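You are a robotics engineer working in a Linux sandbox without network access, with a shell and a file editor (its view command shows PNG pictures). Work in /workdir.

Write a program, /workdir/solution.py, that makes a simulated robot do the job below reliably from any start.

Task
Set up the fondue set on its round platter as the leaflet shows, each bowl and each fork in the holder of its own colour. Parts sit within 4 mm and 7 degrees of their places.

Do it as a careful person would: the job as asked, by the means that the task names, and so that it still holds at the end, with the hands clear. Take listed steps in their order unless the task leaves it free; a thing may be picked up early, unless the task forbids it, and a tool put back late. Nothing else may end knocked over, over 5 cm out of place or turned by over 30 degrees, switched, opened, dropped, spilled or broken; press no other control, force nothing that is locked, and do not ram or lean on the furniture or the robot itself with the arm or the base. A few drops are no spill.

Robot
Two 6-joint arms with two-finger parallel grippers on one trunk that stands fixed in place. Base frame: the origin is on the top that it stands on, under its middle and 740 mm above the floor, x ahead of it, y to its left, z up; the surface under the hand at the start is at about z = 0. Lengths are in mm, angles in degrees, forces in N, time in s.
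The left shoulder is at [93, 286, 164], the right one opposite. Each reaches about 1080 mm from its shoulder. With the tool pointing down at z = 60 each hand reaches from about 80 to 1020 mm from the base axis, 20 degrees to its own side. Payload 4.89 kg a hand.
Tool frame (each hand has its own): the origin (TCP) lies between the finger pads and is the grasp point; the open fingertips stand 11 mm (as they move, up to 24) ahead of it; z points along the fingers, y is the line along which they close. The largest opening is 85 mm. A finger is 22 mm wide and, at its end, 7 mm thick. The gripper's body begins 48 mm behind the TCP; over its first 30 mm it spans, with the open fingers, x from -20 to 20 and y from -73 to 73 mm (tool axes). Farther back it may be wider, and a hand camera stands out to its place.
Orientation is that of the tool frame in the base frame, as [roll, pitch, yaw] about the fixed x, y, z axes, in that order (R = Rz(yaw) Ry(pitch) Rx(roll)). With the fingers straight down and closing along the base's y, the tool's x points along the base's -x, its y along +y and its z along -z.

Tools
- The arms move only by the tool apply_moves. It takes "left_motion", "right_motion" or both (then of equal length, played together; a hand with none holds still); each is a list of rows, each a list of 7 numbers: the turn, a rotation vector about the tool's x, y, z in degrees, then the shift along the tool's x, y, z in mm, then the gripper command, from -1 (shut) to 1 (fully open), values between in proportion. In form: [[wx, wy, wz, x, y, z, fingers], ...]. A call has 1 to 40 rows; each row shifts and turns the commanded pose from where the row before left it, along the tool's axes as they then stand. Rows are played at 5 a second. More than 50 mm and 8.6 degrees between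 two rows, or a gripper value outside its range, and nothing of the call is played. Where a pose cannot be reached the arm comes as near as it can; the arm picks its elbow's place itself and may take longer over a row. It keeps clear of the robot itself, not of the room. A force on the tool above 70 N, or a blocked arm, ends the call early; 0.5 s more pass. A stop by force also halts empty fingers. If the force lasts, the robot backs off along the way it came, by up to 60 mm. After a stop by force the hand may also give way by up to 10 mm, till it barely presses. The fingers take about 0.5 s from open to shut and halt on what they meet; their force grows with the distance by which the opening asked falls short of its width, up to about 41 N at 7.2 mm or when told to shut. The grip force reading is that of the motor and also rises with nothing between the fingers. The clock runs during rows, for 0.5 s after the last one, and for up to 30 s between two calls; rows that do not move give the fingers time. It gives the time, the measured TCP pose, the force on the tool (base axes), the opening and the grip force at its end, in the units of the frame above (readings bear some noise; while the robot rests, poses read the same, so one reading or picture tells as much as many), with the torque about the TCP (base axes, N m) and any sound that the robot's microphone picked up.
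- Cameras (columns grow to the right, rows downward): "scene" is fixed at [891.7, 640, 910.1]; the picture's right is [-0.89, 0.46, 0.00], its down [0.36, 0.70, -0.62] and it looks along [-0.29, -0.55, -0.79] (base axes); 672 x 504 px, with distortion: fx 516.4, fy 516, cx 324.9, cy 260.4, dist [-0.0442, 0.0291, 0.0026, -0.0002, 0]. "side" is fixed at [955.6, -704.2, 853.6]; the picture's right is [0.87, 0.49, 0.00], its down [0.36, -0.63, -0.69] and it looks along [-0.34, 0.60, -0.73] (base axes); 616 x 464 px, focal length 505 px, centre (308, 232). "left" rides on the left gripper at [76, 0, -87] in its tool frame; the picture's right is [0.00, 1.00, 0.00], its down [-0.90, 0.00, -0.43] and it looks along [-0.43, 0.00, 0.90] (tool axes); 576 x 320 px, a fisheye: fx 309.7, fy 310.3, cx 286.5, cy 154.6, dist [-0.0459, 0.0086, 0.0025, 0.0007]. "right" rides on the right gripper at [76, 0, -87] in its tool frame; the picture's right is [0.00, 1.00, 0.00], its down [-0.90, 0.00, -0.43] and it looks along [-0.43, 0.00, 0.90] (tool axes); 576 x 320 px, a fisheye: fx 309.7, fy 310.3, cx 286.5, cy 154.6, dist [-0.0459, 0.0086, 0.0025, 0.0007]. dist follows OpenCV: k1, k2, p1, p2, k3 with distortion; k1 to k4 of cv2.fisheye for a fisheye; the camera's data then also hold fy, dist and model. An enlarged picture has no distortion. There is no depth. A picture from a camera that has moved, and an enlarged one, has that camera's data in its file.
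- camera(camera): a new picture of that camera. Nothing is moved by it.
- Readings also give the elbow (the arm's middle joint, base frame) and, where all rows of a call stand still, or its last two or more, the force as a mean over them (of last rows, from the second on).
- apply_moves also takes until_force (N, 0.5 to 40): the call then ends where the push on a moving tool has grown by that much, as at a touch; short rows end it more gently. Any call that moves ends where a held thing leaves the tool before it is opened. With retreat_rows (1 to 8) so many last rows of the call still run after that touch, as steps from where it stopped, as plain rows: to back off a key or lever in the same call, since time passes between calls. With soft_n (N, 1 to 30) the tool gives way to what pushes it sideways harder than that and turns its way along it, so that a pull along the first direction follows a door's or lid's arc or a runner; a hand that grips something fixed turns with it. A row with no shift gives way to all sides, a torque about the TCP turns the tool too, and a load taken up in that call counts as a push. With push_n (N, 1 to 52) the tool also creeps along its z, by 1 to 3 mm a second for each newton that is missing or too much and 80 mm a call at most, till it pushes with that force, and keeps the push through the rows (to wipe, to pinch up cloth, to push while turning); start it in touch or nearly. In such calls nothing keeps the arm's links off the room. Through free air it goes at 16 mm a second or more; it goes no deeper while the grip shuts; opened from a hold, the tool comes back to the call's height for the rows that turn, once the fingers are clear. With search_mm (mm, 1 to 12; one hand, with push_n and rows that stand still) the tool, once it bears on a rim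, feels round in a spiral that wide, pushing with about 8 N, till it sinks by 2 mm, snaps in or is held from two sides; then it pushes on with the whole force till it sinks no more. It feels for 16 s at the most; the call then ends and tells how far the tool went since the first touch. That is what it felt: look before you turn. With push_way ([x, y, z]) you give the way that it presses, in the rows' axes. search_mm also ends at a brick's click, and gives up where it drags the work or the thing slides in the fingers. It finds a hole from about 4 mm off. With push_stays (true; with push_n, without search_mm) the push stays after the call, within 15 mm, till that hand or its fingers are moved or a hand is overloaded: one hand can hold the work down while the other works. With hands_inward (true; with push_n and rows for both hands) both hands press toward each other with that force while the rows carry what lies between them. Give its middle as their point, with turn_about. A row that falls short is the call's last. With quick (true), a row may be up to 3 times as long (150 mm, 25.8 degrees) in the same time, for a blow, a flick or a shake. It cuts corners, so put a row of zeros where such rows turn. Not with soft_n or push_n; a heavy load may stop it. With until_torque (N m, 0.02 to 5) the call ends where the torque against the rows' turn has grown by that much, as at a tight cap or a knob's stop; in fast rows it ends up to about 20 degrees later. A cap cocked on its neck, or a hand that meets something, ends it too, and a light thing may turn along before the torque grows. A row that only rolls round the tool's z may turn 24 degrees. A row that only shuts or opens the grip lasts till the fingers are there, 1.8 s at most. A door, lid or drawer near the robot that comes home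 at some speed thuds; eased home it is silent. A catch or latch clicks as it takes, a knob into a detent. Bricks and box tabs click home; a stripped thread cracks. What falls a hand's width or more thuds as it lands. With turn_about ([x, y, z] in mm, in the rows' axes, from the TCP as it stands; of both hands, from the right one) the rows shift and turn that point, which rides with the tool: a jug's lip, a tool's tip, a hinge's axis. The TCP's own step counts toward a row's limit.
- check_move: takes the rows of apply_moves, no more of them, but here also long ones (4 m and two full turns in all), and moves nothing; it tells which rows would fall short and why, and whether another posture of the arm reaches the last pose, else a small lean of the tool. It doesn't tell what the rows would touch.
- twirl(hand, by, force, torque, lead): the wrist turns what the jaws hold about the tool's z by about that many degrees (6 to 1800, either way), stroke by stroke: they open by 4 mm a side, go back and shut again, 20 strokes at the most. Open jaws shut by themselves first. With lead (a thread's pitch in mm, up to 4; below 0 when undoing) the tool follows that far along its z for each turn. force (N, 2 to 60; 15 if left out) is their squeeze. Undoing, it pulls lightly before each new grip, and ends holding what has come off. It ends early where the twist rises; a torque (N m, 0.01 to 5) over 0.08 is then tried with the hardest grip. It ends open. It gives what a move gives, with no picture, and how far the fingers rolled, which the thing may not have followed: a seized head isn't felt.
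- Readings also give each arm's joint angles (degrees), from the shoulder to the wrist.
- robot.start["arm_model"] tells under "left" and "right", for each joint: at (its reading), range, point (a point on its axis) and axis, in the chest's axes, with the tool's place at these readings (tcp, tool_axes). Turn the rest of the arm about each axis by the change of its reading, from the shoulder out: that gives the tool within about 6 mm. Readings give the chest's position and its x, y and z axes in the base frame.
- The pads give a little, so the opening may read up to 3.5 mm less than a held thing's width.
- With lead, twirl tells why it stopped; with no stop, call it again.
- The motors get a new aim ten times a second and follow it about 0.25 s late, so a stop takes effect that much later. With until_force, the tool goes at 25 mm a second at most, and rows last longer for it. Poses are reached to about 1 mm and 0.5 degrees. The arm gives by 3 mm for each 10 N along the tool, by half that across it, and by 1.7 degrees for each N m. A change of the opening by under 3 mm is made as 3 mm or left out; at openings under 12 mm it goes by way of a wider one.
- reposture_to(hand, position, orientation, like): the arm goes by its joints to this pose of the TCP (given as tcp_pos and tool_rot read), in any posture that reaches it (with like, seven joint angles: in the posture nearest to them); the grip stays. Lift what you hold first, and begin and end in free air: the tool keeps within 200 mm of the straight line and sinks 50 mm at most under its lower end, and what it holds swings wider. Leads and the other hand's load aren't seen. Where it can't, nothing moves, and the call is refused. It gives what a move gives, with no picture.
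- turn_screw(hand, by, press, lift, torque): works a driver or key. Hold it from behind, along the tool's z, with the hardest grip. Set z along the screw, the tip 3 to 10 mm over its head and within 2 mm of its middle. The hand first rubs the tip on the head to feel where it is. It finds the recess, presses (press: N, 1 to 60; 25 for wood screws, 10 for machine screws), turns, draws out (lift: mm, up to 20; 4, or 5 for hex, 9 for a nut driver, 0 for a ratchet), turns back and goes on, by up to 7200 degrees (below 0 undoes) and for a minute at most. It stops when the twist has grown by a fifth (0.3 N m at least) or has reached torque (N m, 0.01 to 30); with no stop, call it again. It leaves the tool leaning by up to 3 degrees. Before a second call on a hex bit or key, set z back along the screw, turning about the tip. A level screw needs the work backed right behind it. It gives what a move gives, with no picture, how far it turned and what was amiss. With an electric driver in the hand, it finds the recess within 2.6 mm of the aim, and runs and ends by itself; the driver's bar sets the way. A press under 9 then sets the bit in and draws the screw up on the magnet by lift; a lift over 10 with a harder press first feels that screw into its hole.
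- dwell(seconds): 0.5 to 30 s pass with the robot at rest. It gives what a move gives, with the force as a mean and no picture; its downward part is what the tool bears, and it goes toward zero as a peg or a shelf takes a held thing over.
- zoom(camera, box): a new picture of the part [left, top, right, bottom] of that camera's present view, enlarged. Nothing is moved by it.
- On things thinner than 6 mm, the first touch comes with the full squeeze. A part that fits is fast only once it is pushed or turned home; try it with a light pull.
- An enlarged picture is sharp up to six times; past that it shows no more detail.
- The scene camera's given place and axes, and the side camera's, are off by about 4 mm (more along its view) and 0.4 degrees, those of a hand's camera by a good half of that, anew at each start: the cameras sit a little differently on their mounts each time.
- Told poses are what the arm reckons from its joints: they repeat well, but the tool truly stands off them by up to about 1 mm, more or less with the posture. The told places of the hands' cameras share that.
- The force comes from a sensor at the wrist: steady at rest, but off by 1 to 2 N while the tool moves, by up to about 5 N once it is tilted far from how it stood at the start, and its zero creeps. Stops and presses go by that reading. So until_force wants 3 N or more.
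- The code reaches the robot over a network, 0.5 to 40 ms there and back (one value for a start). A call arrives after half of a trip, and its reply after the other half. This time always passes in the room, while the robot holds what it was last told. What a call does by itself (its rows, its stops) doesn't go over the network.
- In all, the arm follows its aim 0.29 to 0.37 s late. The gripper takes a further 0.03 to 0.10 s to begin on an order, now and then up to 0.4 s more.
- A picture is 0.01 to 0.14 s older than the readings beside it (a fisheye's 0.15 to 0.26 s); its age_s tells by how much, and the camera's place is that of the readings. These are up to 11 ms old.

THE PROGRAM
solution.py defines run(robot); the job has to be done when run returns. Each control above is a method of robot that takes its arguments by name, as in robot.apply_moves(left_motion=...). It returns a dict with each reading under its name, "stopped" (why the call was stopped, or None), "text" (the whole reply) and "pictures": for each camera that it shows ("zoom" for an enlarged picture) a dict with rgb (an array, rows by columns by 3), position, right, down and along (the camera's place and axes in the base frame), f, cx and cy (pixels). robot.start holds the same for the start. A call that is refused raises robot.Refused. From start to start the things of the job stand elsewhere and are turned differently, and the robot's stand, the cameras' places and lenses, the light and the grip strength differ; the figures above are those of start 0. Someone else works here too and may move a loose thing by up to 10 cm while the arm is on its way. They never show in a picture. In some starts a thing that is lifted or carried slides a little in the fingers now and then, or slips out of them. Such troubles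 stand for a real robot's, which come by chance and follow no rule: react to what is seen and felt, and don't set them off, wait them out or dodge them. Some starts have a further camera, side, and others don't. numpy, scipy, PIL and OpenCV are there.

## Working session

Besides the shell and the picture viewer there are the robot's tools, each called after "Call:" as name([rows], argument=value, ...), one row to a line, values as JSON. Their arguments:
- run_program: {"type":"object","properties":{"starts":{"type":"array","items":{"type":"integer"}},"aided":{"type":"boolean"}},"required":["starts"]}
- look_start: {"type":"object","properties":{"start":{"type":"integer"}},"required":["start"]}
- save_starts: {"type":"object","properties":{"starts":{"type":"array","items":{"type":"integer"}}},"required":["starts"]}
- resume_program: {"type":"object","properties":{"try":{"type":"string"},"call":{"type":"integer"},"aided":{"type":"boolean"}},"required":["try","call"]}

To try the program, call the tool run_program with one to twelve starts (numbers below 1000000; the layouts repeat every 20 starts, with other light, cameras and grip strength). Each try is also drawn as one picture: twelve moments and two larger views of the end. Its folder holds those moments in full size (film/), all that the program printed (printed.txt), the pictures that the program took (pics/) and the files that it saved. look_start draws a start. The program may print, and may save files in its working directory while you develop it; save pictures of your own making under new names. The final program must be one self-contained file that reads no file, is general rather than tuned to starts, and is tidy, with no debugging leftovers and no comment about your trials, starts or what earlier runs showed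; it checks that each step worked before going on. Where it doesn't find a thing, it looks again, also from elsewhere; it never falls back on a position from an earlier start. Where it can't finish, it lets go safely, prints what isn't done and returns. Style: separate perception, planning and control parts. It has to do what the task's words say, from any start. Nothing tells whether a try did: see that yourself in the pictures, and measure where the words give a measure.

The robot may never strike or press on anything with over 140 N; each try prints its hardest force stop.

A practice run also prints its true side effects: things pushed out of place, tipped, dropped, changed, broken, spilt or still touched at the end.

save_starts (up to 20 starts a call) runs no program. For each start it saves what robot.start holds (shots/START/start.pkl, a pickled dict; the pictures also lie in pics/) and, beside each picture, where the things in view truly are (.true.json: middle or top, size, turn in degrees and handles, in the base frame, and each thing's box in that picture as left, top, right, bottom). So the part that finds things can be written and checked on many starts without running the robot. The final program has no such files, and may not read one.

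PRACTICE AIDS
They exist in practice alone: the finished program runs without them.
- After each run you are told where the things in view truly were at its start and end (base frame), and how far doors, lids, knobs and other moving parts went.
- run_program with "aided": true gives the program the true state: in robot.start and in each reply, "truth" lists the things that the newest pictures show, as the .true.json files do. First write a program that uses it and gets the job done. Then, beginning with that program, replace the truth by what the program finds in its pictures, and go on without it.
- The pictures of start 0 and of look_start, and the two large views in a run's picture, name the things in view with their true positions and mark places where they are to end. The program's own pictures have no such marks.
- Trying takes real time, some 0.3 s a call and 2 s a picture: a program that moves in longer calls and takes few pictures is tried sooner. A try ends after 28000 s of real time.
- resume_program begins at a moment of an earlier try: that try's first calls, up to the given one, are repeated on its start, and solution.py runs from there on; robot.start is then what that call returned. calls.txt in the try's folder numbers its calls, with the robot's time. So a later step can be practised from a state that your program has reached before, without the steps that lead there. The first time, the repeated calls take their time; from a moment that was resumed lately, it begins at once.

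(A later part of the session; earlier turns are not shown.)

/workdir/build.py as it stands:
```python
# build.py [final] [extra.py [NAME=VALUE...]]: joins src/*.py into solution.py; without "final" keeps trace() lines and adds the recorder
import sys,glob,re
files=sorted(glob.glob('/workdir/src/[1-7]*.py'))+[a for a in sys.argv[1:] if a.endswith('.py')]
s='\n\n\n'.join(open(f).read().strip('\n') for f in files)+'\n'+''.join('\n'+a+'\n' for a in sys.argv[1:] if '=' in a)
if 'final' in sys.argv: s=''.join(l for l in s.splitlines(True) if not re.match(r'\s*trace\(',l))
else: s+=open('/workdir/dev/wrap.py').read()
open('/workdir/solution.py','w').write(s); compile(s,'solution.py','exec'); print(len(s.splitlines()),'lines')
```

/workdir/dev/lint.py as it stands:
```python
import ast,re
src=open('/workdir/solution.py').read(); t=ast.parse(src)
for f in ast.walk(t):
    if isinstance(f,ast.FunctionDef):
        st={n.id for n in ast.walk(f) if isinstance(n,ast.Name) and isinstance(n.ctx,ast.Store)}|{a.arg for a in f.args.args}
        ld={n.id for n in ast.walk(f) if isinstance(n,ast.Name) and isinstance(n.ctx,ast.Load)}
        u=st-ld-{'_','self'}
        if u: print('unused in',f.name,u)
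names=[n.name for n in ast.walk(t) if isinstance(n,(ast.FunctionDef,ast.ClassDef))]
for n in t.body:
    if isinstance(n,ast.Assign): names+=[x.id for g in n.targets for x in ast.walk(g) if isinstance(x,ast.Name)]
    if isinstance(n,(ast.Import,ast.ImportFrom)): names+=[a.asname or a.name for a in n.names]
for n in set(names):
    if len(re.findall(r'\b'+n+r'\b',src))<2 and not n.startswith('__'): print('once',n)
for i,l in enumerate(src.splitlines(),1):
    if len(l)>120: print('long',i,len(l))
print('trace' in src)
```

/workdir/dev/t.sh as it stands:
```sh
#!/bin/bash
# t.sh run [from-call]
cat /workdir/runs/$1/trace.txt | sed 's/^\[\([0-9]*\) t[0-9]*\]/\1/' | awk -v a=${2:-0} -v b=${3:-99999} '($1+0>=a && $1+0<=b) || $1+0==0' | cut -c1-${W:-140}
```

```bash
cd /workdir; cp -r src dev/src_v10; python3 build.py dev/res.py RUN=None DONE=19 "PL=(530,5,0)" "LOOSE=['yellow fork']" "UPSET=['yellow fork']"
```

```text
2206 lines
```

Call:
resume_program(try="054_start511", call=715)

```text
start 511: the program ran to its end; ended at 1902 s after 192 calls; force stops 0; side effects: none; picture: runs/059_start511/film.png
truly, at the start (base frame, mm): fondue platter middle [530.0, 5.0, 41.0], turned 90.0 degrees; burner cup middle [423.0, -208.0, 29.0], turned 90.0 degrees; fuel gel tin middle [510.0, -205.0, 23.0], turned 90.0 degrees; burner crown middle [727.0, -457.0, 15.0], turned -89.0 degrees; trivet leg middle [680.0, 292.0, 59.0], turned 90.0 degrees; trivet leg middle [680.0, 338.0, 59.0], turned 90.0 degrees; trivet leg middle [680.0, 384.0, 59.0], turned 90.0 degrees; trivet ring middle [633.0, -255.0, 17.0], turned 90.0 degrees; fondue pan middle [535.0, -448.0, 48.0], turned 82.0 degrees; splash guard middle [465.0, 355.0, 25.0], turned 90.0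 degrees; sauce bowl middle [507.0, 214.0, 30.0], turned 90.0 degrees; fondue fork middle [629.0, 442.0, 119.0], turned 90.0 degrees; sauce bowl middle [612.0, 354.0, 30.0], turned 58.0 degrees; fondue fork middle [553.0, 442.0, 119.0], turned 90.0 degrees; sauce bowl middle [680.0, 214.0, 30.0], turned 90.0 degrees; fondue fork middle [705.0, 442.0, 119.0], turned 90.0 degrees
truly, at the end (base frame, mm): fondue platter middle [530.0, 5.0, 41.0], turned 90.0 degrees; burner cup middle [530.0, 4.0, 39.0], turned 136.0 degrees; burner crown middle [530.0, 4.0, 58.0], turned 18.0 degrees; trivet leg middle [462.0, 5.0, 69.0], turned 105.0 degrees; trivet leg middle [564.0, -54.0, 69.0], turned -15.0 degrees; trivet leg middle [564.0, 64.0, 69.0], turned -75.0 degrees; trivet ring middle [528.0, 5.0, 109.0], turned 89.0 degrees; fondue pan middle [529.0, 4.0, 144.0], turned 92.0 degrees; splash guard middle [529.0, 5.0, 186.0], turned 59.0 degrees; sauce bowl middle [412.0, 4.0, 40.0], turned -60.0 degrees; fondue fork middle [421.0, -73.0, 129.0], turned 36.0 degrees; sauce bowl middle [493.0, -107.0, 40.0], turned -19.0 degrees; fondue fork middle [569.0, -124.0, 129.0], turned -48.0 degrees; sauce bowl middle [626.0, -65.0, 40.0], turned 70.0 degrees; fondue fork middle [660.0, 10.0, 130.0], turned 60.0 degrees; sauce bowl middle [626.0, 74.0, 40.0], turned 72.0 degrees
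yellow fork: it does not sit in its place
The fondue set is complete.
calls 192 sim 1902.0 cpu 186
```

```bash
cd /workdir; W=150 bash dev/t.sh 059_start511 | grep -v "^ *[0-9.]* *  " | tail -50
```

```text
32 stock (529.1 3.7 0.0 h-0.1 t0.0) 0.28
34 grip yellow fork (441.8 305.4 37.7 h-18.9 t0.3) 91.69
38 inspect yellow fork (583.9 253.8 10.3 h159.3 t86.6) [41.6 39.2] 0.59
38 grip yellow fork (443.6 306.1 38.6 h-20.3 t0.0) 91.68
42 inspect yellow fork (583.2 256.5 22.0 h160.1 t90.0) [35.8 37.5] 0.59
42 grip yellow fork (441.0 306.7 38.6 h-20.2 t0.0) 86.68
45 at grip False [-0.2  0.   0.4]
49 lifted 12.0
49 lay down (598.4 436.2 18.5 h-100.0 t90.0) (572.2 287.7 38.2 h80.0 t0.1) 1.13
81 stock (529.1 4.1 0.0 h-0.1 t0.0) 0.28
83 grip yellow fork (570.0 288.7 42.8 h-100.0 t1.0) 5.61
87 inspect yellow fork (598.0 434.0 -0.5 h-100.1 t84.2) [34.3 41.6] 0.91
87 grip yellow fork (572.3 285.4 38.8 h-100.9 t0.0) 0.52
90 at grip False [-0.  -0.   0.4]
94 lifted 12.0
95 presented (537.9 47.3 219.3 h-37.8 t0.2) [521.7  59.6 370.3]
95 grip yellow fork (535.6 45.1 416.1 h52.2 t10.1) 9.75
99 inspect yellow fork (538.7 43.4 218.1 h-37.8 t0.6) [46.5 40. ] 0.99
99 grip yellow fork (535.9 42.9 414.9 h52.2 t9.8) 4.84
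101 at grip False [-0.1 -0.4  0.1]
106 seat (565.6 -117.3 218.8 h32.8 t10.0) 0.0
123 MISHAP yellow fork it does not sit in its place
156 stock (529.1 3.7 1.2 h-0.0 t0.0) 0.3
156 grip yellow fork (568.0 -135.8 218.7 h92.9 t6.6) 5.31
160 inspect yellow fork (571.1 -115.2 23.1 h-72.1 t6.0) [54.1 55.3] 0.88
160 grip yellow fork (570.7 -135.8 218.6 h92.9 t6.0) 0.32
190 stock (529.0 3.6 1.2 h-0.0 t0.0) 0.29
```

View /workdir/runs/059_start511/film.png

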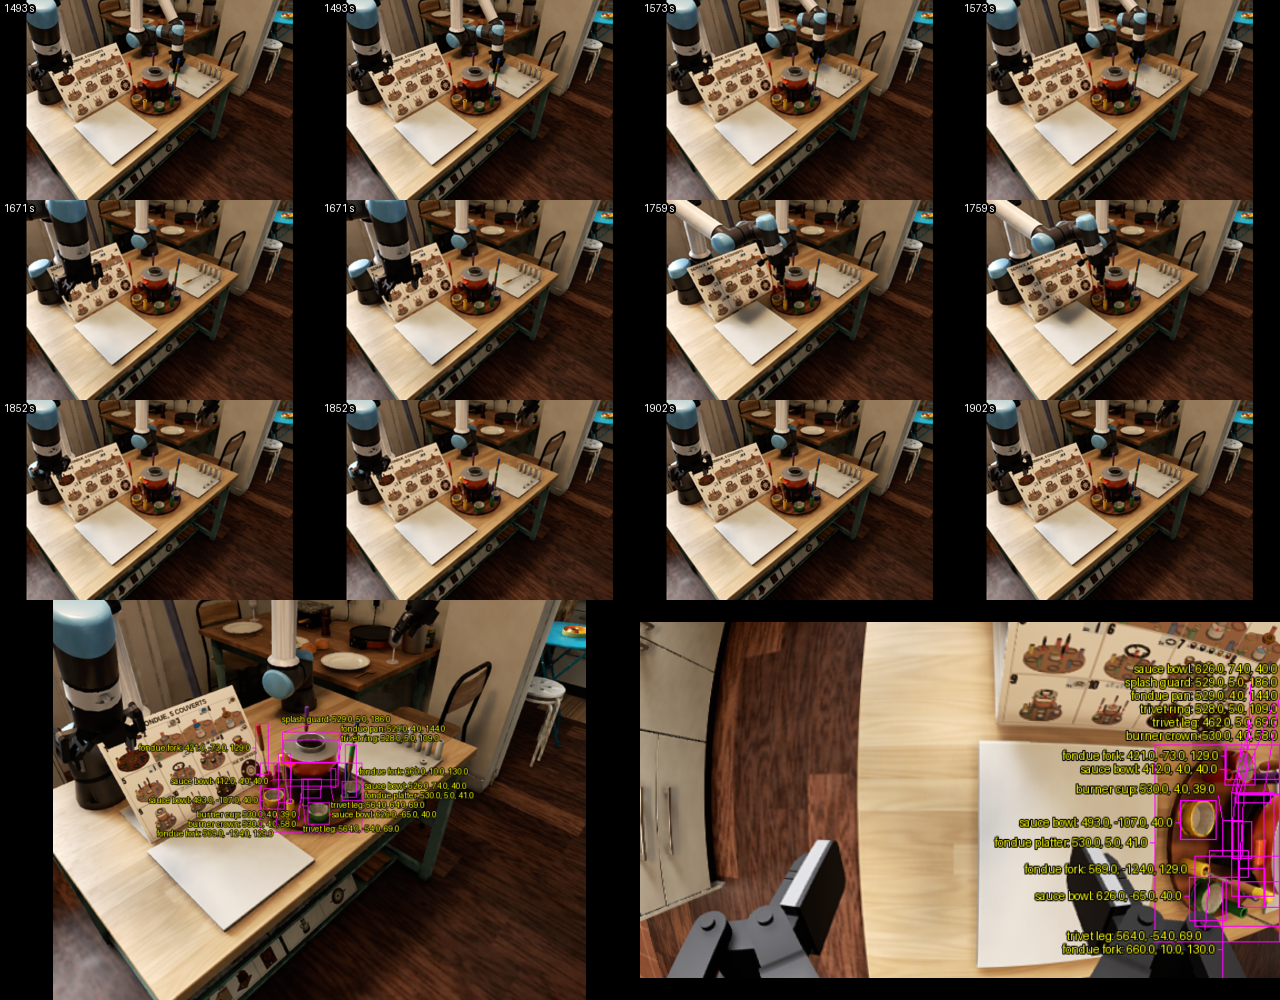

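```bash
cd /workdir; python3 build.py final && python3 dev/lint.py; cp solution.py dev/final_v10.py; n=$(grep -n "^# Control" solution.py | cut -d: -f1); echo $n; sed -n "$((n-1)),$((n+330))p" solution.py
```

```text
2104 lines
False
1502
# =============================================================================
# Control: moving a hand, feeling with it, taking pictures
# =============================================================================

class Mishap(Exception):
    """A step did not go as planned."""


class OutOfReach(Mishap):
    """A move was not begun because the arm has no room for it."""


class NoRoom(Mishap):
    """The fingers cannot get round a part."""


class Arm:
    """One arm with its gripper and camera. All moves start from the measured pose."""

    def __init__(self, robot, side):
        self.robot, self.side = robot, side
        self.reading = robot.start
        self.sign = 1 if side == "left" else -1
        self.limb = Limb(robot.start["arm_model"][side]["point"][0][:2])
        self.asked, self.parked, self.white = WIDEST, False, (200, 200, 200)
        self.held = self.origin = None      # the held part's pose in the tool frame, and where it was taken from
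        self.lens = robot.start["pictures"][side]
        self.mount = inv(self.pose) @ camera_pose(self.lens)

    def _read(self, name):
        return np.array(self.reading[f"{self.side}_{name}"], float)

    @property
    def pose(self):
        axes = Rotation.from_euler("xyz", self._read("tool_rot"), degrees=True).as_matrix()
        return frame(self._read("tcp_pos"), axes)

    @property
    def opening(self):
        return float(self._read("grip_width"))

    def holds(self, width):
        """Whether the fingers are shut on something of this width."""
        return abs(self.opening - width) < 4.5 and self.opening > self.asked + 0.8

    def _play(self, steps, **options):
        """Plays steps (turn and shift); returns why they were stopped, if they were."""
        command = float(np.clip(2 * self.asked / WIDEST - 1, -1, 1))
        rows = [[float(value) for value in step] + [command] for step in steps]
        for first in range(0, len(rows), 40):
            motion = {f"{self.side}_motion": rows[first:first + 40]}
            try:
                self.reading = self.robot.apply_moves(**motion, **options)
            except self.robot.Refused as refusal:
                raise Mishap(f"a move was refused: {refusal}") from refusal
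            if self.reading["stopped"]:
                return self.reading["stopped"]
        return None

    def _steps(self, goals, stride, swing):
        steps, now = [], self.pose
        least = min(0.0, self.limb.spare(now)) - 5
        for goal in goals:
            for pose in self.limb.way(now, goal, stride, swing):
                if self.limb.spare(pose) < least:
                    raise OutOfReach(f"the {self.side} arm has no room to get there")
                step = inv(now) @ pose
                steps.append([*rotation_vector(step), *step[:3, 3]])
                now = pose
        return steps

    def move(self, *goals, stride=30.0, swing=8.0, rest=2):
        """Goes through free air by way of these poses."""
        stop = self._play(self._steps(goals, stride, swing) + [np.zeros(6)] * rest)
        miss = norm(self.pose[:3, 3] - goals[-1][:3, 3])
        if stop or miss > 15:
            raise Mishap(f"the {self.side} hand fell short by {miss:.0f} mm ({stop})")

    def feel(self, goal, force, stride):
        """Goes toward the goal until something pushes back; tells whether it did."""
        return bool(self._play(self._steps([goal], stride, 2.0), until_force=force))

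    def push(self, goal):
        """Goes a short way to the goal, giving way to what is there, and returns the force on the tool."""
        self.move(goal, stride=3, rest=4)
        return self._read("mean force")

    def probe(self, force, radius):
        """Presses down and feels round in a spiral for a hole."""
        self._play([np.zeros(6)] * 10, push_n=force, search_mm=radius, push_way=(-self.pose[2, :3]).tolist())

    def rest(self, rows=3):
        self._play([np.zeros(6)] * rows)

    def set_fingers(self, opening, rows=3):
        self.asked = float(np.clip(opening, 0, WIDEST))
        self.rest(rows)

    def look(self, points=None):
        """An enlarged picture that takes in these points, or the middle of the view."""
        height, width = self.lens["rgb"].shape[:2]
        low, high = np.array([(width - height) / 2, 0]), np.array([(width + height) / 2, height])
        if points is not None:
            local = carry(inv(self.pose @ self.mount), points)
            aside = norm(local[:, :2], axis=1, keepdims=True) + 1e-6
            angle = np.arctan2(aside, local[:, 2:])
            pixels = local[:, :2] / aside * self.lens["f"] * angle * (1 + self.lens["dist"][0] * angle ** 2)
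            pixels = np.clip(pixels + [self.lens["cx"], self.lens["cy"]], [60, 0], [width - 60, height])
            size = np.clip(np.ptp(pixels, axis=0).max(), 96, [width - 120, height])
            low = np.clip((pixels.min(0) + pixels.max(0) - size) / 2, 0, [width, height] - size)
            high = low + size
        picture = self.robot.zoom(camera=self.side, box=[int(v) for v in (*low, *high)])["pictures"]["zoom"]
        return View(picture, self.pose, self.mount, self.opening, self.white)


# =============================================================================
# The job
# =============================================================================

class Job:
    """Finds the parts, fits them one by one in the leaflet's order, and checks each step."""
    SWEEP = ((520, 410, 20), (400, 410, 25), (400, 150, 25), (520, 150, 20), (630, 150, 12), (630, 410, 12))
    SWEEP_SHIFTS = ((0, 0), (-30, 50), (-15, -45))
    TRIES = 9

    def __init__(self, robot):
        self.arms = [Arm(robot, side) for side in ("left", "right")]
        self.scene = Scene()
        self.sweep_shifts = cycle(self.SWEEP_SHIFTS)

    # ---- getting about

    def other(self, arm):
        return self.arms[arm is self.arms[0]]

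    def rise(self, arm):
        arm.move(way_up(arm.limb, arm.pose, 330), rest=0)

    def park(self, arm):
        if not arm.parked:
            self.rise(arm)
            arm.move(camera_at(450, 480 * arm.sign, 470), rest=0)
            arm.parked = True

    def take_turn(self, arm):
        self.park(self.other(arm))
        arm.parked = False

    def travel(self, arm, goal, terrain, part=None, tip=None):
        load = carry(arm.held, part.kind.hull) if part else np.zeros((0, 3))
        arm.move(*route(terrain, arm.limb, arm.pose, goal, max(arm.opening, arm.asked), load, tip))

    # ---- looking round

    def sweep(self):
        """Views from above of the whole table, as a list for each arm; each sweep looks from other places."""
        views, (ahead, aside) = {}, next(self.sweep_shifts)
        for arm in self.arms:
            self.take_turn(arm)
            self.rise(arm)
            arm.asked, views[arm] = WIDEST, []
            for x, y, pitch in self.SWEEP:
                with suppress(OutOfReach):
                    arm.move(camera_at(x + ahead, (y + aside) * arm.sign, 470, pitch=pitch))
                    views[arm].append(arm.look())
        return views

    def calibrate(self, arm, sweep):
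        """Finds where the hand's camera really sits, from views of the platter with the hand turned."""
        self.take_turn(arm)
        arm.white = white_of(sweep)
        x, y = self.scene.platter[:2, 3]
        for height in (260, 280):
            views = []
            for tool in [camera_at(x - 40, y, height + 160, pitch=18)] + [
                    shift(x, y, height) @ turn(z=yaw) @ DOWN @ shift(50, aside)
                    for yaw, aside in ((-90, 0), (0, -90), (0, 90), (90, 0))]:
                arm.move(tool)
                views.append(arm.look())
            solved = hand_eye(views, self.scene.platter)
            if solved:
                arm.mount, self.scene.platter = solved
                for view in sweep + views:
                    view.mount, view.white = arm.mount, arm.white
                return views
        raise Mishap(f"the {arm.side} camera could not be calibrated")

    def survey(self):
        """The first look round: finds the platter, calibrates the cameras on it, and finds all else."""
        scene, sweeps = self.scene, self.sweep()
        views = sum(sweeps.values(), [])
        scene.platter = find_platter(Overview(views))
        if scene.platter is None:
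            raise Mishap("the platter was not found")
        for arm in self.arms:
            close = self.calibrate(arm, sweeps[arm])
        scene.parts = parts_list(holder_colours(close, scene.platter, RING_PLACES, 27.2, 6),
                                 holder_colours(close, scene.platter, TUBE_PLACES, 8.7, 60))
        scene.parts[-5:] = sorted(scene.parts[-5:], key=lambda part: scene.seat_of(part)[1, 3])
        del close
        self.locate(views)

    def take_stock(self):
        """Looks round again and brings the whole scene up to date."""
        scene, views = self.scene, sum(self.sweep().values(), [])
        found = fit(views, scene.assembly(), scene.platter, (10, 10, 0, 0, 0, 4))
        platter = found.pose if found.score > 0.2 else find_platter(Overview(views))
        if platter is None:
            raise Mishap("the platter was not found")
        scene.platter = platter
        self.locate(views)

    def look_round(self):
        """Looks over the table, again and from other places as long as something is not found."""
        for _ in self.SWEEP_SHIFTS:
            try:
                self.take_stock() if self.scene.parts else self.survey()
            except Mishap as mishap:
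                print(f"Looking round: {mishap}")
                continue
            if all(part.pose is not None for part in self.scene.parts):
                return

    def locate(self, views):
        """Notes where the mats, the leaflet and the loose parts are, and which fitted parts have left their places."""
        scene, overview = self.scene, Overview(views)
        scene.mats, scene.leaflet = find_mats(views, scene.platter), find_leaflet(views, scene.platter) or scene.leaflet
        for arm, corners in product(self.arms, scene.leaflet):
            arm.limb.obstacle = board_points(corners, 15)
        loose = [part for part in scene.parts if not part.fitted]
        for part in loose:
            part.pose = None
        for part in sorted(loose, key=lambda part: (part.sort == "cup", -part.kind.radius)):
            found = self.spot(overview, part)
            scene.note_loose(part, found and found.pose)
        for part in reversed(scene.parts):
            if part.fitted and not (part.cover and part.cover.fitted):
                self.recheck(overview, part)

    def recheck(self, overview, part):
        """Takes a fitted part as loose again if it does not show in its place but clearly somewhere else."""
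        kind, scene, lean = part.kind, self.scene, 8 * bool(part.kind.lean)
        there = fit(overview.views, kind.model, scene.pose_of(part), (2, 2, 1, lean, lean, 0), scene.solids(part),
                    count=1000)
        if there.score < 0.23:
            found = self.spot(overview, part)
            if found and found.merit > 0.7 and apart(found.pose, scene.pose_of(part)) > 8:
                scene.note_loose(part, found.pose)
            elif there.scores and there.score < 0.1 and not found:
                scene.note_loose(part, None)

    def spot(self, overview, part):
        """The fit of a loose part, if the overview shows it; unlikely places, and those tried in vain, count less."""
        best, most, terrain = None, 0.0, self.scene.terrain(part)
        for rank, fits in enumerate(self.searches(overview, part)):
            for found in fits:
                misses = sum(apart(found.pose, pose) < 30 for pose in part.missed_at)
                merit = found.merit - 0.1 * misses - 0.015 * rank
                rests = terrain.bears(carry(found.pose, part.kind.hull))
                if merit > most and found.score > 0.2 and found.paint > 0.45 and rests:
                    best, most = found, merit
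            if most > (0.92 if part.upset else 0.75):
                break
        return best

    def searches(self, overview, part):
        """Fits of a loose part, from one search after the other: first where it is most likely."""
        scene, kind, others = self.scene, part.kind, self.scene.solids(part)
        low, raised = (0.0, MAT_TOP, PLATTER_TOP + 3), np.arange(40.0, 141, 20)

        def vacant(on_platter=None):
            return lambda place: scene.is_vacant(place, part) and on_platter in (None, scene.is_on_platter(place))

        def anywhere(place):
            return scene.is_vacant(place, part, 12)

        yield find_parts(overview, kind, part.paint, vacant(False), low[:2])
        for pose in [scene.seat_of(part)] + [part.left_at] * (part.left_at is not None):
            yield find_near(overview.views, kind, part.paint, pose, others)
        if not kind.bar:
            yield find_parts(overview, kind, part.paint, vacant(True), low[2:], others)
        if kind.waists:
            yield find_fallen(overview, kind, kind.flank or part.paint[0][0], vacant(), others, low)
        if kind.bar:
            yield find_fallen(overview, kind, part.paint[0][0], anywhere, others, (low[2], *raised), 6)
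        else:
            for supports in (low[1:], *raised.reshape(-1, 2)):
                yield find_parts(overview, kind, part.paint, anywhere, supports, others)

    # ---- taking a part up

    def plan_grip(self, arm, part, planned=None):
        """The best grip on a loose part, and whether it leaves the hand room; the planned one is preferred."""
        scene, kind, seen, limb = self.scene, part.kind, part.pose, arm.limb
        source, target = scene.terrain(part), scene.terrain(part, part.holder, other_hand=False)
        if part.has_fallen:
            places, ends = open_places(source, limb, kind, scene.mats), kind.poses_alike(seen) if kind.stand else []
            plans = [(pose, [(cross_grip(kind), 0.0)], lambda held: 0.0) for pose in ends]
            plans.append((seen, loose_grips(kind, seen), lambda held: choose_rest(source, limb, kind, places, held)[2]))
        else:
            plans = [(seen, grips(kind), lambda held: choose_spin(target, limb, kind, scene.seat_of(part), held)[1])]
        choices = [(*choose_grip(source, limb, part.opening, pose, options, planned if pose is seen else None, onward),
                    pose) for pose, options, onward in plans]
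        grip, cost, part.pose = min(choices, key=lambda choice: choice[1])
        if grip is None:
            raise Mishap(f"the {arm.side} arm cannot reach it")
        return grip, cost < TOUCHING

    def inspect(self, arm, part, grip):
        """Looks at a loose part from the side and from over its grip, and ends hovering there."""
        kind, terrain, others = part.kind, self.scene.terrain(), self.scene.solids(part)
        arm.asked, views, hover = part.opening, [], part.raised(kind.clearance) @ grip
        if part.has_fallen:
            hover = upright(hover, hover[2, 3] + kind.radius) @ DOWN
        for tool in viewpoints(terrain, arm.limb, part.pose, kind, hover, arm.asked):
            self.travel(arm, tool, terrain)
            views.append(arm.look(surroundings(kind, part.pose, 12)))
        found = close_fit(views, kind, part.paint, part.pose, others, part.upset)
        if len(found.scores) < 2 or min(found.scores) < 0.2:
            part.missed_at.append(part.pose)
            raise Mishap("it is not where it was seen")
        self.scene.note_loose(part, found.pose)
        if part.has_fallen and kind.stand:
            part.pose = grounded(views, kind, found, self.scene.floor_under(part), others)

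    def approach(self, arm, part):
        """Comes to hover over a loose part, looks at it closely, and returns the grip for it.

        Where the look leads to another grip, it looks again from over that one; at a fallen part, only once more.
        """
        grip, _ = self.plan_grip(arm, part)
        for looks in range(1, 5):
```

```bash
cd /workdir; n=$(grep -n "^# Control" solution.py | cut -d: -f1); sed -n "$((n+331)),\$p" solution.py; sed -n 1,30p solution.py
```

```text
            self.inspect(arm, part, grip)
            planned, seen = grip, part.pose
            grip, has_room = self.plan_grip(arm, part, planned)
            if has_room and (part.pose is seen and np.array_equal(grip, planned) or part.has_fallen and looks > 1):
                return grip
        raise NoRoom("there is no room to take hold of it")

    def grasp(self, arm, part, grip):
        """Goes down round the part, shuts the fingers, and notes its pose in them."""
        kind, tool = part.kind, part.pose @ grip
        if part.has_fallen:
            self.travel(arm, part.raised(kind.clearance) @ grip, self.scene.terrain())
        arm.move(part.raised(kind.clearance - 14) @ grip)
        touched = arm.feel(tool, 6, 5)
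        if touched:
            if norm(arm.pose[:3, 3] - tool[:3, 3]) > 3:
                raise NoRoom("the fingers met something on the way down")
            arm.move(shift(z=1.5) @ arm.pose)
        view = arm.look(surroundings(kind, part.pose, 8))
        found = fit([view], kind.shown(part.pose), part.pose, (3, 3, 2, 1, 1, 2 * bool(kind.period)),
                    self.scene.solids(part), (0, 0, kind.tips), count=1000)
        if found.score < 0.22:
            raise Mishap("it is no longer between the fingers")
        arm.held, arm.origin = squeezed(inv(arm.pose) @ part.pose, grip), part.pose
        arm.set_fingers(kind.width - 12, 4)
        self.check_hold(arm, part)

    def lift(self, arm, part):
        rise = part.kind.stand.height + 20 if part.is_standing_rod else 20
        arm.move(part.raised(rise) @ inv(part.pose) @ arm.pose, stride=10)
        if part.has_fallen and part.kind.stand:
            arm.move(way_out(self.scene.terrain(part), arm.limb, part.kind, arm.pose, arm.held), stride=10)
        self.check_hold(arm, part)

    def check_hold(self, arm, part):
        if not arm.holds(part.kind.width):
            raise Mishap("the fingers do not hold it")

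    def shove(self, arm, part):
        """Pushes a lying rod a little way with the fingertips, so that they get room to take it."""
        terrain = self.scene.terrain()
        poses = choose_shove(self.scene.terrain(part), arm.limb, part.kind, part.pose)
        if poses is None:
            raise Mishap("it is wedged in")
        arm.move(shift(z=40) @ arm.pose, stride=15)
        arm.set_fingers(0)
        self.travel(arm, shift(z=25) @ poses[0], terrain)
        if not arm.feel(poses[0], 4, 3):
            arm.feel(poses[1], 4, 3)
        arm.move(shift(z=40) @ arm.pose, stride=15)

    def lay_down(self, arm, part):
        """Lays a fallen part down at a flat place with room round it, turned as far upright as the hand can."""
        terrain = self.scene.terrain(part)
        places = open_places(terrain, arm.limb, part.kind, self.scene.mats)
        pose, tool, cost = choose_rest(terrain, arm.limb, part.kind, places, arm.held)
        if cost >= TOUCHING:
            raise Mishap("there is no room to lay it down")
        self.travel(arm, shift(z=12) @ tool, terrain, part)
        self.check_hold(arm, part)
        arm.feel(shift(z=-8) @ tool, 4, 1.5)
        part.left_at = pose
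        self.let_go(arm, part)

    def hand_over(self, giver, part):
        """Holds a rod that was lying upright, lets the other hand take it from above, and returns that arm."""
        scene, taker = self.scene, self.other(giver)
        terrain = scene.terrain(part)
        self.travel(giver, meeting_pose(terrain, giver.limb, taker.limb, giver.held, part.kind.hull), terrain, part)
        self.check_hold(giver, part)
        part.pose, taker.parked = giver.pose @ giver.held, False
        with scene.keeping_off(hand_bulk(giver.pose, giver.opening)):
            self.grasp(taker, part, self.approach(taker, part))
        taker.origin, giver.held = part.stood_at, None
        giver.set_fingers(45)
        giver.move(giver.pose @ shift(z=-WITHDRAWAL), stride=15)
        self.travel(giver, camera_at(450, 480 * giver.sign, 470), terrain)
        giver.parked = True
        return taker

    # ---- setting a part down

    def see_held(self, arm, part, goal):
        """Looks at the held part over its goal and updates its pose in the fingers, which it may have slid in.

        A fork is seen end on, so that a slide and a swing look alike; it is reckoned anew only after a touch.
        """
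        self.check_hold(arm, part)
        views = [arm.look(np.vstack([surroundings(part.kind, pose, 10) for pose in (arm.pose @ arm.held, goal)])),
                 arm.look()]
        if not part.kind.lean:
            arm.held = held_pose(views, part.kind, arm.held)
        return views

    def see_platter(self, views, part, pose):
        """Updates the poses of the platter and the part's holder from views that show the part at this pose."""
        scene, hiding = self.scene, placed(part.kind.model, pose)
        found = fit(views, scene.assembly(part), scene.platter, (6, 6, 3, 0, 0, 3), hiding)
        if found.score < 0.2:
            raise Mishap("the platter is not where it was seen")
        scene.platter = found.pose
        if part.holder:
            found = fit(views, part.holder.kind.model, scene.pose_of(part.holder), (2.5, 2.5, 0, 0, 0, 0),
                        scene.solids(part, part.holder) + hiding, count=500)
            if found.score > 0.25:
                scene.note_fitted(part.holder, found.pose)

    def lower(self, arm, part, goal, depth):
        """Lowers the held part by touch into a holder of this depth; lifts it again unless it went home."""
        kind, tool = part.kind, goal @ inv(arm.held)

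        def gap():
            return arm.pose[2, 3] - tool[2, 3]

        arm.move(shift(z=depth + kind.slack + 1.5) @ tool, stride=10)
        touched = arm.feel(tool if kind.fall else shift(z=-15) @ tool, 5, 1.5)
        if kind.firm and gap() > kind.slack:
            arm.probe(10, 4)
        self.check_hold(arm, part)
        stop = gap()
        if stop <= kind.slack and (touched or kind.fall) and (not kind.lean or self.is_in_tube(arm)):
            return True
        slide = max(wrap(stop, depth), -4) if kind.lean and touched else 0.0     # it met the rim or the floor
        arm.move(shift(z=depth + HOVER + slide - gap()) @ arm.pose, stride=10)
        if kind.lean:
            arm.held = swung_fork(arm.look(surroundings(kind, arm.pose @ arm.held, 10)), arm.held @ shift(z=-slide))
        return False

    def is_in_tube(self, arm):
        """Whether the lowered fork meets a wall on both sides; beside its tube it would go down just as far."""
        standing = arm.pose
        arm.move(shift(z=2) @ standing, rest=0)
        left, right = (arm.push(shift(z=2) @ standing @ shift(y=side)) for side in (-5.5, 5.5))
        arm.move(shift(z=2) @ standing, stride=3)
        return (left - right) @ standing[:3, 1] > 1.5

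    def lean(self, arm, part):
        """Rests a fork against the rim of its holder, on its foot; let go upright, it would topple and skid."""
        foot = frame((arm.pose @ arm.held)[:3, 3]) @ turn(z=heading(arm.pose))
        outward = np.sign(foot[:2, 1] @ (foot - self.scene.platter)[:2, 3])
        leant = foot @ shift(y=outward * (part.kind.play + 0.9)) @ turn(x=-outward * part.kind.lean)
        arm.move(leant @ inv(foot) @ arm.pose, stride=2)
        arm.feel(shift(z=-8) @ arm.pose, 4, 1)

    def seat(self, arm, part):
        """Carries the part to its holder, lowers it until it is home, and lets go."""
        scene, kind = self.scene, part.kind
        spin, _ = choose_spin(scene.terrain(part, part.holder), arm.limb, kind, scene.seat_of(part), arm.held)

        def goal(height=0.0):
            return shift(z=kind.fall + height) @ scene.seat_of(part) @ turn(z=spin)

        tip = partial(tipped, scene.platter, arm.held) if kind.model is FORK else None
        self.travel(arm, goal(kind.depth + HOVER) @ inv(arm.held), scene.terrain(part), part, tip)
        for offset in offsets(kind):
            views = self.see_held(arm, part, goal())
            self.see_platter(views, part, arm.pose @ arm.held)
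            if not kind.period:
                spin = heading(inv(scene.seat_of(part)) @ arm.pose @ arm.held)
            if self.lower(arm, part, shift(*offset) @ goal(), kind.depth):
                if kind.lean:
                    self.lean(arm, part)
                part.left_at = goal(-kind.fall)
                return self.let_go(arm, part)
        raise Mishap("it does not go into its holder")

    def let_go(self, arm, part):
        kind, arm.held = part.kind, None
        arm.set_fingers(max(arm.asked, max(arm.opening, kind.width) + NARROW))
        arm.move(shift(z=kind.clearance + 5) @ arm.pose, stride=15)

    def verify(self, arm, part):
        """Looks whether the part that was let go sits in its place."""
        scene, kind, part.pose = self.scene, part.kind, None
        place = inv(scene.platter) @ part.left_at
        arm.set_fingers(WIDEST)
        views = [arm.look(), arm.look(surroundings(kind, part.left_at, 28 if kind.lean else 14))]
        self.see_platter(views, part, part.left_at)
        found = seated_fit(views[1], kind, part.paint, scene.platter @ place, scene.solids())
        if found is None:
            raise Mishap("it does not sit in its place")
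        scene.note_fitted(part, found.pose)

    def put_back(self, arm, part):
        """Sets a held part down where it was taken from."""
        if arm.origin is None:
            raise Mishap("there is no place to put it back")
        part.pose, kind = arm.origin, part.kind
        goal = part.left_at = part.home()
        rise = kind.stand.height + HOVER if part.is_standing_rod else 20
        self.travel(arm, shift(z=rise) @ goal @ inv(arm.held), self.scene.terrain(part), part)
        for offset in offsets(kind) if part.is_standing_rod else ():
            self.see_held(arm, part, goal)
            if self.lower(arm, part, shift(*offset) @ goal, kind.stand.height):
                return
        arm.feel(shift(z=-15) @ goal @ inv(arm.held), 5, 2)

    def free_hand(self, arm, part):
        """After a mishap: sets down what the hand holds, opens it and draws it back."""
        arm.rest()
        if arm.held is not None and arm.holds(part.kind.width):
            try:
                self.take_turn(arm)
                self.put_back(arm, part)
            except Mishap:
                if arm.holds(part.kind.width):
                    arm.feel(shift(z=-(arm.pose @ arm.held)[2, 3] - 5) @ arm.pose, 5, 4)
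        self.let_go(arm, part)

    # ---- the whole

    def install(self, part):
        """One try at a part: it ends seen in its place, or lying better if it had fallen, or in a mishap."""
        if part.pose is None:
            raise Mishap("it was not found")
        arm = min(self.arms, key=lambda arm: norm(carry(part.pose, (0, 0, part.kind.tips))[:2] - arm.limb.base))
        self.take_turn(arm)
        try:
            grip = self.approach(arm, part)
            if self.scene.is_seated(part, part.pose):
                return self.scene.note_fitted(part, part.pose)
            self.grasp(arm, part, grip)
        except NoRoom:
            if part.has_fallen and part.kind.stand:
                return self.shove(arm, part)
            raise
        self.lift(arm, part)
        if part.has_fallen:
            if not np.array_equal(grip, cross_grip(part.kind)):
                return self.lay_down(arm, part)
            arm = self.hand_over(arm, part)
        self.seat(arm, part)
        self.verify(arm, part)

    def assemble(self):
        """Fits the parts in the leaflet's order; within one step, one that keeps failing waits for the others.

        After each mishap, and at the end, everything is looked over again.
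        """
        tries = Counter()
        while missing := [part for part in self.scene.parts if not part.fitted]:
            part = min((part for part in missing if part.sort == missing[0].sort), key=lambda part: tries[part] // 3)
            tries[part] += 1
            if tries[part] > self.TRIES:
                return
            try:
                self.install(part)
            except Mishap as mishap:
                print(f"{part.name}: {mishap}")
                part.upset = True
                for arm in sorted(self.arms, key=lambda arm: arm.held is not None):
                    with suppress(Mishap):
                        if not arm.parked:
                            self.free_hand(arm, part)
            if not part.fitted or len(missing) == 1:
                self.look_round()

    def run(self):
        self.look_round()
        self.assemble()
        for arm in self.arms:
            with suppress(Mishap):
                self.park(arm)
        missing = [part.name for part in self.scene.parts if not part.fitted]
        if missing or not self.scene.parts:
            print("Not done:", ", ".join(missing) or "everything")
        else:
            print("The fondue set is complete.")


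def run(robot):
    Job(robot).run()
"""Sets up a fondue set on its platter with two arms and their hand cameras.

Sections: geometry, shapes, perception, planning, the scene, control, the job.
Lengths are in mm, angles in degrees, forces in N; a pose is a 4 x 4 matrix.
"""
from collections import Counter
from contextlib import contextmanager, suppress
from copy import copy
from dataclasses import dataclass, field, replace
from functools import cached_property, lru_cache, partial
from itertools import cycle, islice, product, takewhile

import cv2
import numpy as np
from numpy.linalg import inv, norm
from scipy.optimize import least_squares, linear_sum_assignment
from scipy.spatial.transform import Rotation


# =============================================================================
# Geometry
# =============================================================================

def frame(position=(0, 0, 0), axes=np.eye(3)):
    pose = np.eye(4)
    pose[:3, :3], pose[:3, 3] = axes, position
    return pose


def shift(x=0.0, y=0.0, z=0.0):
```

Call:
run_program(starts=[600,602,604,606,608,610])

```text
start 600: the program ran to its end; ended at 1081 s after 535 calls; force stops 0; side effects: none; picture: runs/060_start600/film.png
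truly, at the start (base frame, mm): fondue platter middle [537.0, 6.0, 41.0], turned 89.0 degrees; burner cup middle [423.0, -208.0, 29.0], turned 90.0 degrees; fuel gel tin middle [510.0, -205.0, 23.0], turned 90.0 degrees; burner crown middle [677.0, -428.0, 20.0], turned 150.0 degrees; trivet leg middle [680.0, 292.0, 59.0], turned 90.0 degrees; trivet leg middle [680.0, 338.0, 59.0], turned 90.0 degrees; trivet leg middle [680.0, 384.0, 59.0], turned 90.0 degrees; trivet ring middle [633.0, -255.0, 17.0], turned 90.0 degrees; fondue pan middle [475.0, -365.0, 48.0], turned 135.0 degrees; splash guard middle [465.0, 355.0, 25.0], turned 90.0 degrees; sauce bowl middle [507.0, 214.0, 30.0], turned 90.0 degrees; fondue fork middle [629.0, 442.0, 119.0], turned 90.0 degrees; sauce bowl middle [614.0, 351.0, 30.0], turned -41.0 degrees; fondue fork middle [553.0, 442.0, 119.0], turned 90.0 degrees; sauce bowl middle [680.0, 214.0, 30.0], turned 90.0 degrees; fondue fork middle [705.0, 442.0, 119.0], turned 90.0 degrees
truly, at the end (base frame, mm): fondue platter middle [537.0, 6.0, 41.0], turned 89.0 degrees; burner cup middle [536.0, 6.0, 39.0], turned 89.0 degrees; fuel gel tin middle [535.0, 6.0, 37.0], turned 109.0 degrees; burner crown middle [536.0, 6.0, 58.0], turned -169.0 degrees; trivet leg middle [469.0, 8.0, 69.0], turned 103.0 degrees; trivet leg middle [570.0, -54.0, 69.0], turned -16.0 degrees; trivet leg middle [572.0, 64.0, 69.0], turned -76.0 degrees; trivet ring middle [535.0, 6.0, 109.0], turned 89.0 degrees; fondue pan middle [537.0, 6.0, 144.0], turned -91.0 degrees; splash guard middle [536.0, 6.0, 186.0], turned 58.0 degrees; sauce bowl middle [419.0, 8.0, 40.0], turned -61.0 degrees; fondue fork middle [426.0, -70.0, 129.0], turned 27.0 degrees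; sauce bowl middle [498.0, -105.0, 40.0], turned -120.0 degrees; fondue fork middle [569.0, -119.0, 130.0], turned 47.0 degrees; sauce bowl middle [631.0, -65.0, 40.0], turned 68.0 degrees; fondue fork middle [667.0, 9.0, 130.0], turned 59.0 degrees
trivet: the right hand fell short by 281 mm (stopped in row 4 (right hand): the held thing left the tool; the commanded pose is now the measured one)
The fondue set is complete.

start 602: the program ran to its end; ended at 1076 s after 540 calls; force stops 0; side effects: none; picture: runs/060_start602/film.png
truly, at the start (base frame, mm): fondue platter middle [530.0, 5.0, 41.0], turned 90.0 degrees; burner cup middle [426.0, -217.0, 29.0], turned 91.0 degrees; fuel gel tin middle [513.0, -212.0, 23.0], turned 91.0 degrees; burner crown middle [695.0, -376.0, 20.0], turned -96.0 degrees; trivet leg middle [680.0, 292.0, 59.0], turned 90.0 degrees; trivet leg middle [680.0, 338.0, 59.0], turned 90.0 degrees; trivet leg middle [680.0, 384.0, 59.0], turned 90.0 degrees; trivet ring middle [637.0, -259.0, 17.0], turned 91.0 degrees; fondue pan middle [482.0, -373.0, 48.0], turned 136.0 degrees; splash guard middle [465.0, 355.0, 25.0], turned 90.0 degrees; sauce bowl middle [507.0, 214.0, 30.0], turned 90.0 degrees; fondue fork middle [629.0, 442.0, 119.0], turned 90.0 degrees; sauce bowl middle [593.0, 370.0, 30.0], turned -157.0 degrees; fondue fork middle [553.0, 442.0, 119.0], turned 90.0 degrees; sauce bowl middle [680.0, 214.0, 30.0], turned 90.0 degrees; fondue fork middle [705.0, 442.0, 119.0], turned 90.0 degrees
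truly, at the end (base frame, mm): fondue platter middle [530.0, 5.0, 41.0], turned 90.0 degrees; burner cup middle [530.0, 5.0, 39.0], turned 106.0 degrees; fuel gel tin middle [532.0, 5.0, 37.0], turned 108.0 degrees; burner crown middle [531.0, 6.0, 58.0], turned -22.0 degrees; trivet leg middle [462.0, 5.0, 69.0], turned 108.0 degrees; trivet leg middle [564.0, -54.0, 69.0], turned -16.0 degrees; trivet leg middle [564.0, 64.0, 69.0], turned -82.0 degrees; trivet ring middle [528.0, 5.0, 109.0], turned 90.0 degrees; fondue pan middle [531.0, 4.0, 144.0], turned -89.0 degrees; splash guard middle [531.0, 5.0, 186.0], turned 59.0 degrees; sauce bowl middle [412.0, 5.0, 40.0], turned 90.0 degrees; fondue fork middle [421.0, -73.0, 129.0], turned 36.0 degrees; sauce bowl middle [493.0, -107.0, 40.0], turned -130.0 degrees; fondue fork middle [564.0, -120.0, 130.0], turned 48.0 degrees; sauce bowl middle [626.0, -64.0, 40.0], turned 69.0 degrees; fondue fork middle [659.0, 11.0, 130.0], turned 60.0 degrees
pan: the right hand fell short by 281 mm (stopped in row 13 (right hand): the held thing left the tool; the commanded pose is now the measured one)
The fondue set is complete.

start 604: the program ran to its end; ended at 988 s after 493 calls; force stops 0; side effects: none; picture: runs/060_start604/film.png
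truly, at the start (base frame, mm): fondue platter middle [530.0, 5.0, 41.0], turned 90.0 degrees; burner cup middle [423.0, -208.0, 29.0], turned 90.0 degrees; fuel gel tin middle [510.0, -205.0, 23.0], turned 90.0 degrees; burner crown middle [713.0, -415.0, 20.0], turned -41.0 degrees; trivet leg middle [680.0, 292.0, 59.0], turned 90.0 degrees; trivet leg middle [680.0, 338.0, 59.0], turned 90.0 degrees; trivet leg middle [680.0, 384.0, 59.0], turned 90.0 degrees; trivet ring middle [633.0, -255.0, 17.0], turned 90.0 degrees; fondue pan middle [475.0, -365.0, 48.0], turned 135.0 degrees; splash guard middle [439.0, 365.0, 25.0], turned -86.0 degrees; sauce bowl middle [507.0, 214.0, 30.0], turned 90.0 degrees; fondue fork middle [629.0, 442.0, 119.0], turned 90.0 degrees; sauce bowl middle [560.0, 316.0, 30.0], turned -84.0 degrees; fondue fork middle [553.0, 442.0, 119.0], turned 90.0 degrees; sauce bowl middle [680.0, 214.0, 30.0], turned 90.0 degrees; fondue fork middle [705.0, 442.0, 119.0], turned 90.0 degrees
truly, at the end (base frame, mm): fondue platter middle [530.0, 5.0, 41.0], turned 90.0 degrees; burner cup middle [530.0, 5.0, 39.0], turned 104.0 degrees; fuel gel tin middle [530.0, 4.0, 37.0], turned 107.0 degrees; burner crown middle [531.0, 5.0, 58.0], turned 46.0 degrees; trivet leg middle [462.0, 5.0, 69.0], turned 105.0 degrees; trivet leg middle [564.0, 64.0, 69.0], turned 14.0 degrees; trivet leg middle [564.0, -54.0, 69.0], turned -45.0 degrees; trivet ring middle [528.0, 5.0, 109.0], turned 89.0 degrees; fondue pan middle [530.0, 4.0, 144.0], turned -90.0 degrees; splash guard middle [529.0, 5.0, 186.0], turned -118.0 degrees; sauce bowl middle [412.0, 4.0, 40.0], turned -60.0 degrees; fondue fork middle [421.0, -74.0, 129.0], turned 37.0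 degrees; sauce bowl middle [493.0, -108.0, 40.0], turned -177.0 degrees; fondue fork middle [563.0, -121.0, 129.0], turned 49.0 degrees; sauce bowl middle [626.0, -65.0, 40.0], turned 70.0 degrees; fondue fork middle [659.0, 11.0, 130.0], turned 60.0 degrees
The fondue set is complete.

start 606: the program ran to its end; ended at 1232 s after 611 calls; force stops 0; side effects: none; picture: runs/060_start606/film.png
truly, at the start (base frame, mm): fondue platter middle [539.0, 5.0, 41.0], turned 90.0 degrees; burner cup middle [423.0, -208.0, 29.0], turned 90.0 degrees; fuel gel tin middle [499.0, -222.0, 23.0], turned 34.0 degrees; burner crown middle [674.0, -471.0, 14.0], turned -101.0 degrees; trivet leg middle [680.0, 292.0, 59.0], turned 90.0 degrees; trivet leg middle [680.0, 338.0, 59.0], turned 90.0 degrees; trivet leg middle [680.0, 384.0, 59.0], turned 90.0 degrees; trivet ring middle [633.0, -255.0, 17.0], turned 90.0 degrees; fondue pan middle [527.0, -433.0, 48.0], turned -5.0 degrees; splash guard middle [465.0, 355.0, 25.0], turned 90.0 degrees; sauce bowl middle [507.0, 214.0, 30.0], turned 90.0 degrees; fondue fork middle [629.0, 442.0, 119.0], turned 90.0 degrees; sauce bowl middle [615.0, 337.0, 30.0], turned -48.0 degrees; fondue fork middle [553.0, 442.0, 119.0], turned 90.0 degrees; sauce bowl middle [680.0, 214.0, 30.0], turned 90.0 degrees; fondue fork middle [705.0, 442.0, 119.0], turned 90.0 degrees
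truly, at the end (base frame, mm): fondue platter middle [538.0, 5.0, 41.0], turned 90.0 degrees; burner cup middle [538.0, 4.0, 39.0], turned 127.0 degrees; fuel gel tin middle [537.0, 3.0, 37.0], turned 58.0 degrees; burner crown middle [538.0, 4.0, 58.0], turned 13.0 degrees; trivet leg middle [471.0, 5.0, 69.0], turned 106.0 degrees; trivet leg middle [572.0, -54.0, 69.0], turned -15.0 degrees; trivet leg middle [572.0, 64.0, 69.0], turned -75.0 degrees; trivet ring middle [536.0, 4.0, 109.0], turned 90.0 degrees; fondue pan middle [538.0, 5.0, 144.0], turned 89.0 degrees; splash guard middle [538.0, 6.0, 186.0], turned 59.0 degrees; sauce bowl middle [421.0, 4.0, 40.0], turned -60.0 degrees; fondue fork middle [432.0, -73.0, 130.0], turned 36.0 degrees; sauce bowl middle [502.0, -107.0, 40.0], turned -141.0 degrees; fondue fork middle [581.0, -120.0, 130.0], turned -73.0 degrees; sauce bowl middle [634.0, -63.0, 40.0], turned 70.0 degrees; fondue fork middle [667.0, 12.0, 130.0], turned 60.0 degrees
yellow fork: it does not sit in its place
yellow fork: it does not sit in its place
The fondue set is complete.

start 608: the program ran to its end; ended at 2735 s after 1307 calls; force stops 0; side effects: fo fork purple on the floor; picture: runs/060_start608/film.png
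truly, at the start (base frame, mm): fondue platter middle [570.0, 2.0, 41.0], turned 89.0 degrees; burner cup middle [423.0, -208.0, 29.0], turned 90.0 degrees; fuel gel tin middle [510.0, -205.0, 23.0], turned 90.0 degrees; burner crown middle [718.0, -459.0, 16.0], turned 120.0 degrees; trivet leg middle [680.0, 292.0, 59.0], turned 90.0 degrees; trivet leg middle [680.0, 338.0, 59.0], turned 90.0 degrees; trivet leg middle [680.0, 384.0, 59.0], turned 90.0 degrees; trivet ring middle [633.0, -255.0, 17.0], turned 90.0 degrees; fondue pan middle [475.0, -365.0, 48.0], turned 135.0 degrees; splash guard middle [465.0, 355.0, 25.0], turned 90.0 degrees; sauce bowl middle [507.0, 214.0, 30.0], turned 90.0 degrees; fondue fork middle [629.0, 442.0, 119.0], turned 90.0 degrees; sauce bowl middle [592.0, 334.0, 30.0], turned -161.0 degrees; fondue fork middle [553.0, 442.0, 119.0], turned 90.0 degrees; sauce bowl middle [680.0, 214.0, 30.0], turned 90.0 degrees; fondue fork middle [705.0, 442.0, 119.0], turned 90.0 degrees
truly, at the end (base frame, mm): fondue platter middle [570.0, 2.0, 41.0], turned 89.0 degrees; burner cup middle [570.0, 3.0, 39.0], turned 134.0 degrees; fuel gel tin middle [570.0, 2.0, 37.0], turned 105.0 degrees; burner crown middle [570.0, 3.0, 58.0], turned -120.0 degrees; trivet leg middle [502.0, 3.0, 69.0], turned 105.0 degrees; trivet leg middle [603.0, -57.0, 69.0], turned -16.0 degrees; trivet leg middle [605.0, 61.0, 69.0], turned -76.0 degrees; trivet ring middle [568.0, 3.0, 109.0], turned 89.0 degrees; fondue pan middle [570.0, 1.0, 144.0], turned -91.0 degrees; splash guard middle [572.0, 1.0, 186.0], turned 58.0 degrees; sauce bowl middle [452.0, 4.0, 40.0], turned 119.0 degrees; fondue fork middle [463.0, -74.0, 130.0], turned 35.0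 degrees; sauce bowl middle [532.0, -109.0, 40.0], turned 106.0 degrees; fondue fork middle [603.0, -122.0, 130.0], turned 40.0 degrees; sauce bowl middle [665.0, -69.0, 40.0], turned 68.0 degrees; fondue fork middle [701.0, 5.0, 130.0], turned 59.0 degrees
purple fork: the left hand fell short by 1 mm (stopped in row 11 (left hand): the held thing left the tool; the commanded pose is now the measured one)
purple fork: it was not found
purple fork: it was not found
purple fork: it was not found
purple fork: it was not found
purple fork: it was not found
purple fork: it was not found
purple fork: it was not found
purple fork: it was not found
Not done: purple fork

start 610: the program ran to its end; ended at 1000 s after 496 calls; force stops 0; side effects: none; picture: runs/060_start610/film.png
truly, at the start (base frame, mm): fondue platter middle [530.0, 5.0, 41.0], turned 90.0 degrees; burner cup middle [420.0, -210.0, 29.0], turned 92.0 degrees; fuel gel tin middle [507.0, -204.0, 23.0], turned 92.0 degrees; burner crown middle [722.0, -437.0, 17.0], turned -85.0 degrees; trivet leg middle [680.0, 292.0, 59.0], turned 90.0 degrees; trivet leg middle [680.0, 338.0, 59.0], turned 90.0 degrees; trivet leg middle [680.0, 384.0, 59.0], turned 90.0 degrees; trivet ring middle [631.0, -250.0, 17.0], turned 92.0 degrees; fondue pan middle [543.0, -425.0, 48.0], turned 2.0 degrees; splash guard middle [465.0, 355.0, 25.0], turned 90.0 degrees; sauce bowl middle [507.0, 214.0, 30.0], turned 90.0 degrees; fondue fork middle [629.0, 442.0, 119.0], turned 90.0 degrees; sauce bowl middle [627.0, 339.0, 30.0], turned 80.0 degrees; fondue fork middle [553.0, 442.0, 119.0], turned 90.0 degrees; sauce bowl middle [680.0, 214.0, 30.0], turned 90.0 degrees; fondue fork middle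 [705.0, 442.0, 119.0], turned 90.0 degrees
truly, at the end (base frame, mm): fondue platter middle [530.0, 5.0, 41.0], turned 90.0 degrees; burner cup middle [530.0, 5.0, 39.0], turned 77.0 degrees; fuel gel tin middle [530.0, 5.0, 37.0], turned 109.0 degrees; burner crown middle [531.0, 6.0, 58.0], turned 8.0 degrees; trivet leg middle [462.0, 5.0, 69.0], turned 105.0 degrees; trivet leg middle [564.0, -54.0, 69.0], turned 90.0 degrees; trivet leg middle [564.0, 64.0, 69.0], turned -75.0 degrees; trivet ring middle [528.0, 5.0, 109.0], turned 90.0 degrees; fondue pan middle [530.0, 4.0, 144.0], turned 90.0 degrees; splash guard middle [532.0, 3.0, 186.0], turned 59.0 degrees; sauce bowl middle [412.0, 5.0, 40.0], turned -60.0 degrees; fondue fork middle [422.0, -73.0, 130.0], turned 37.0 degrees; sauce bowl middle [493.0, -108.0, 40.0], turned -13.0 degrees; fondue fork middle [564.0, -120.0, 130.0], turned 48.0 degrees; sauce bowl middle [626.0, -65.0, 40.0], turned 69.0 degrees; fondue fork middle [661.0, 10.0, 130.0], turned 60.0 degrees
The fondue set is complete.
```

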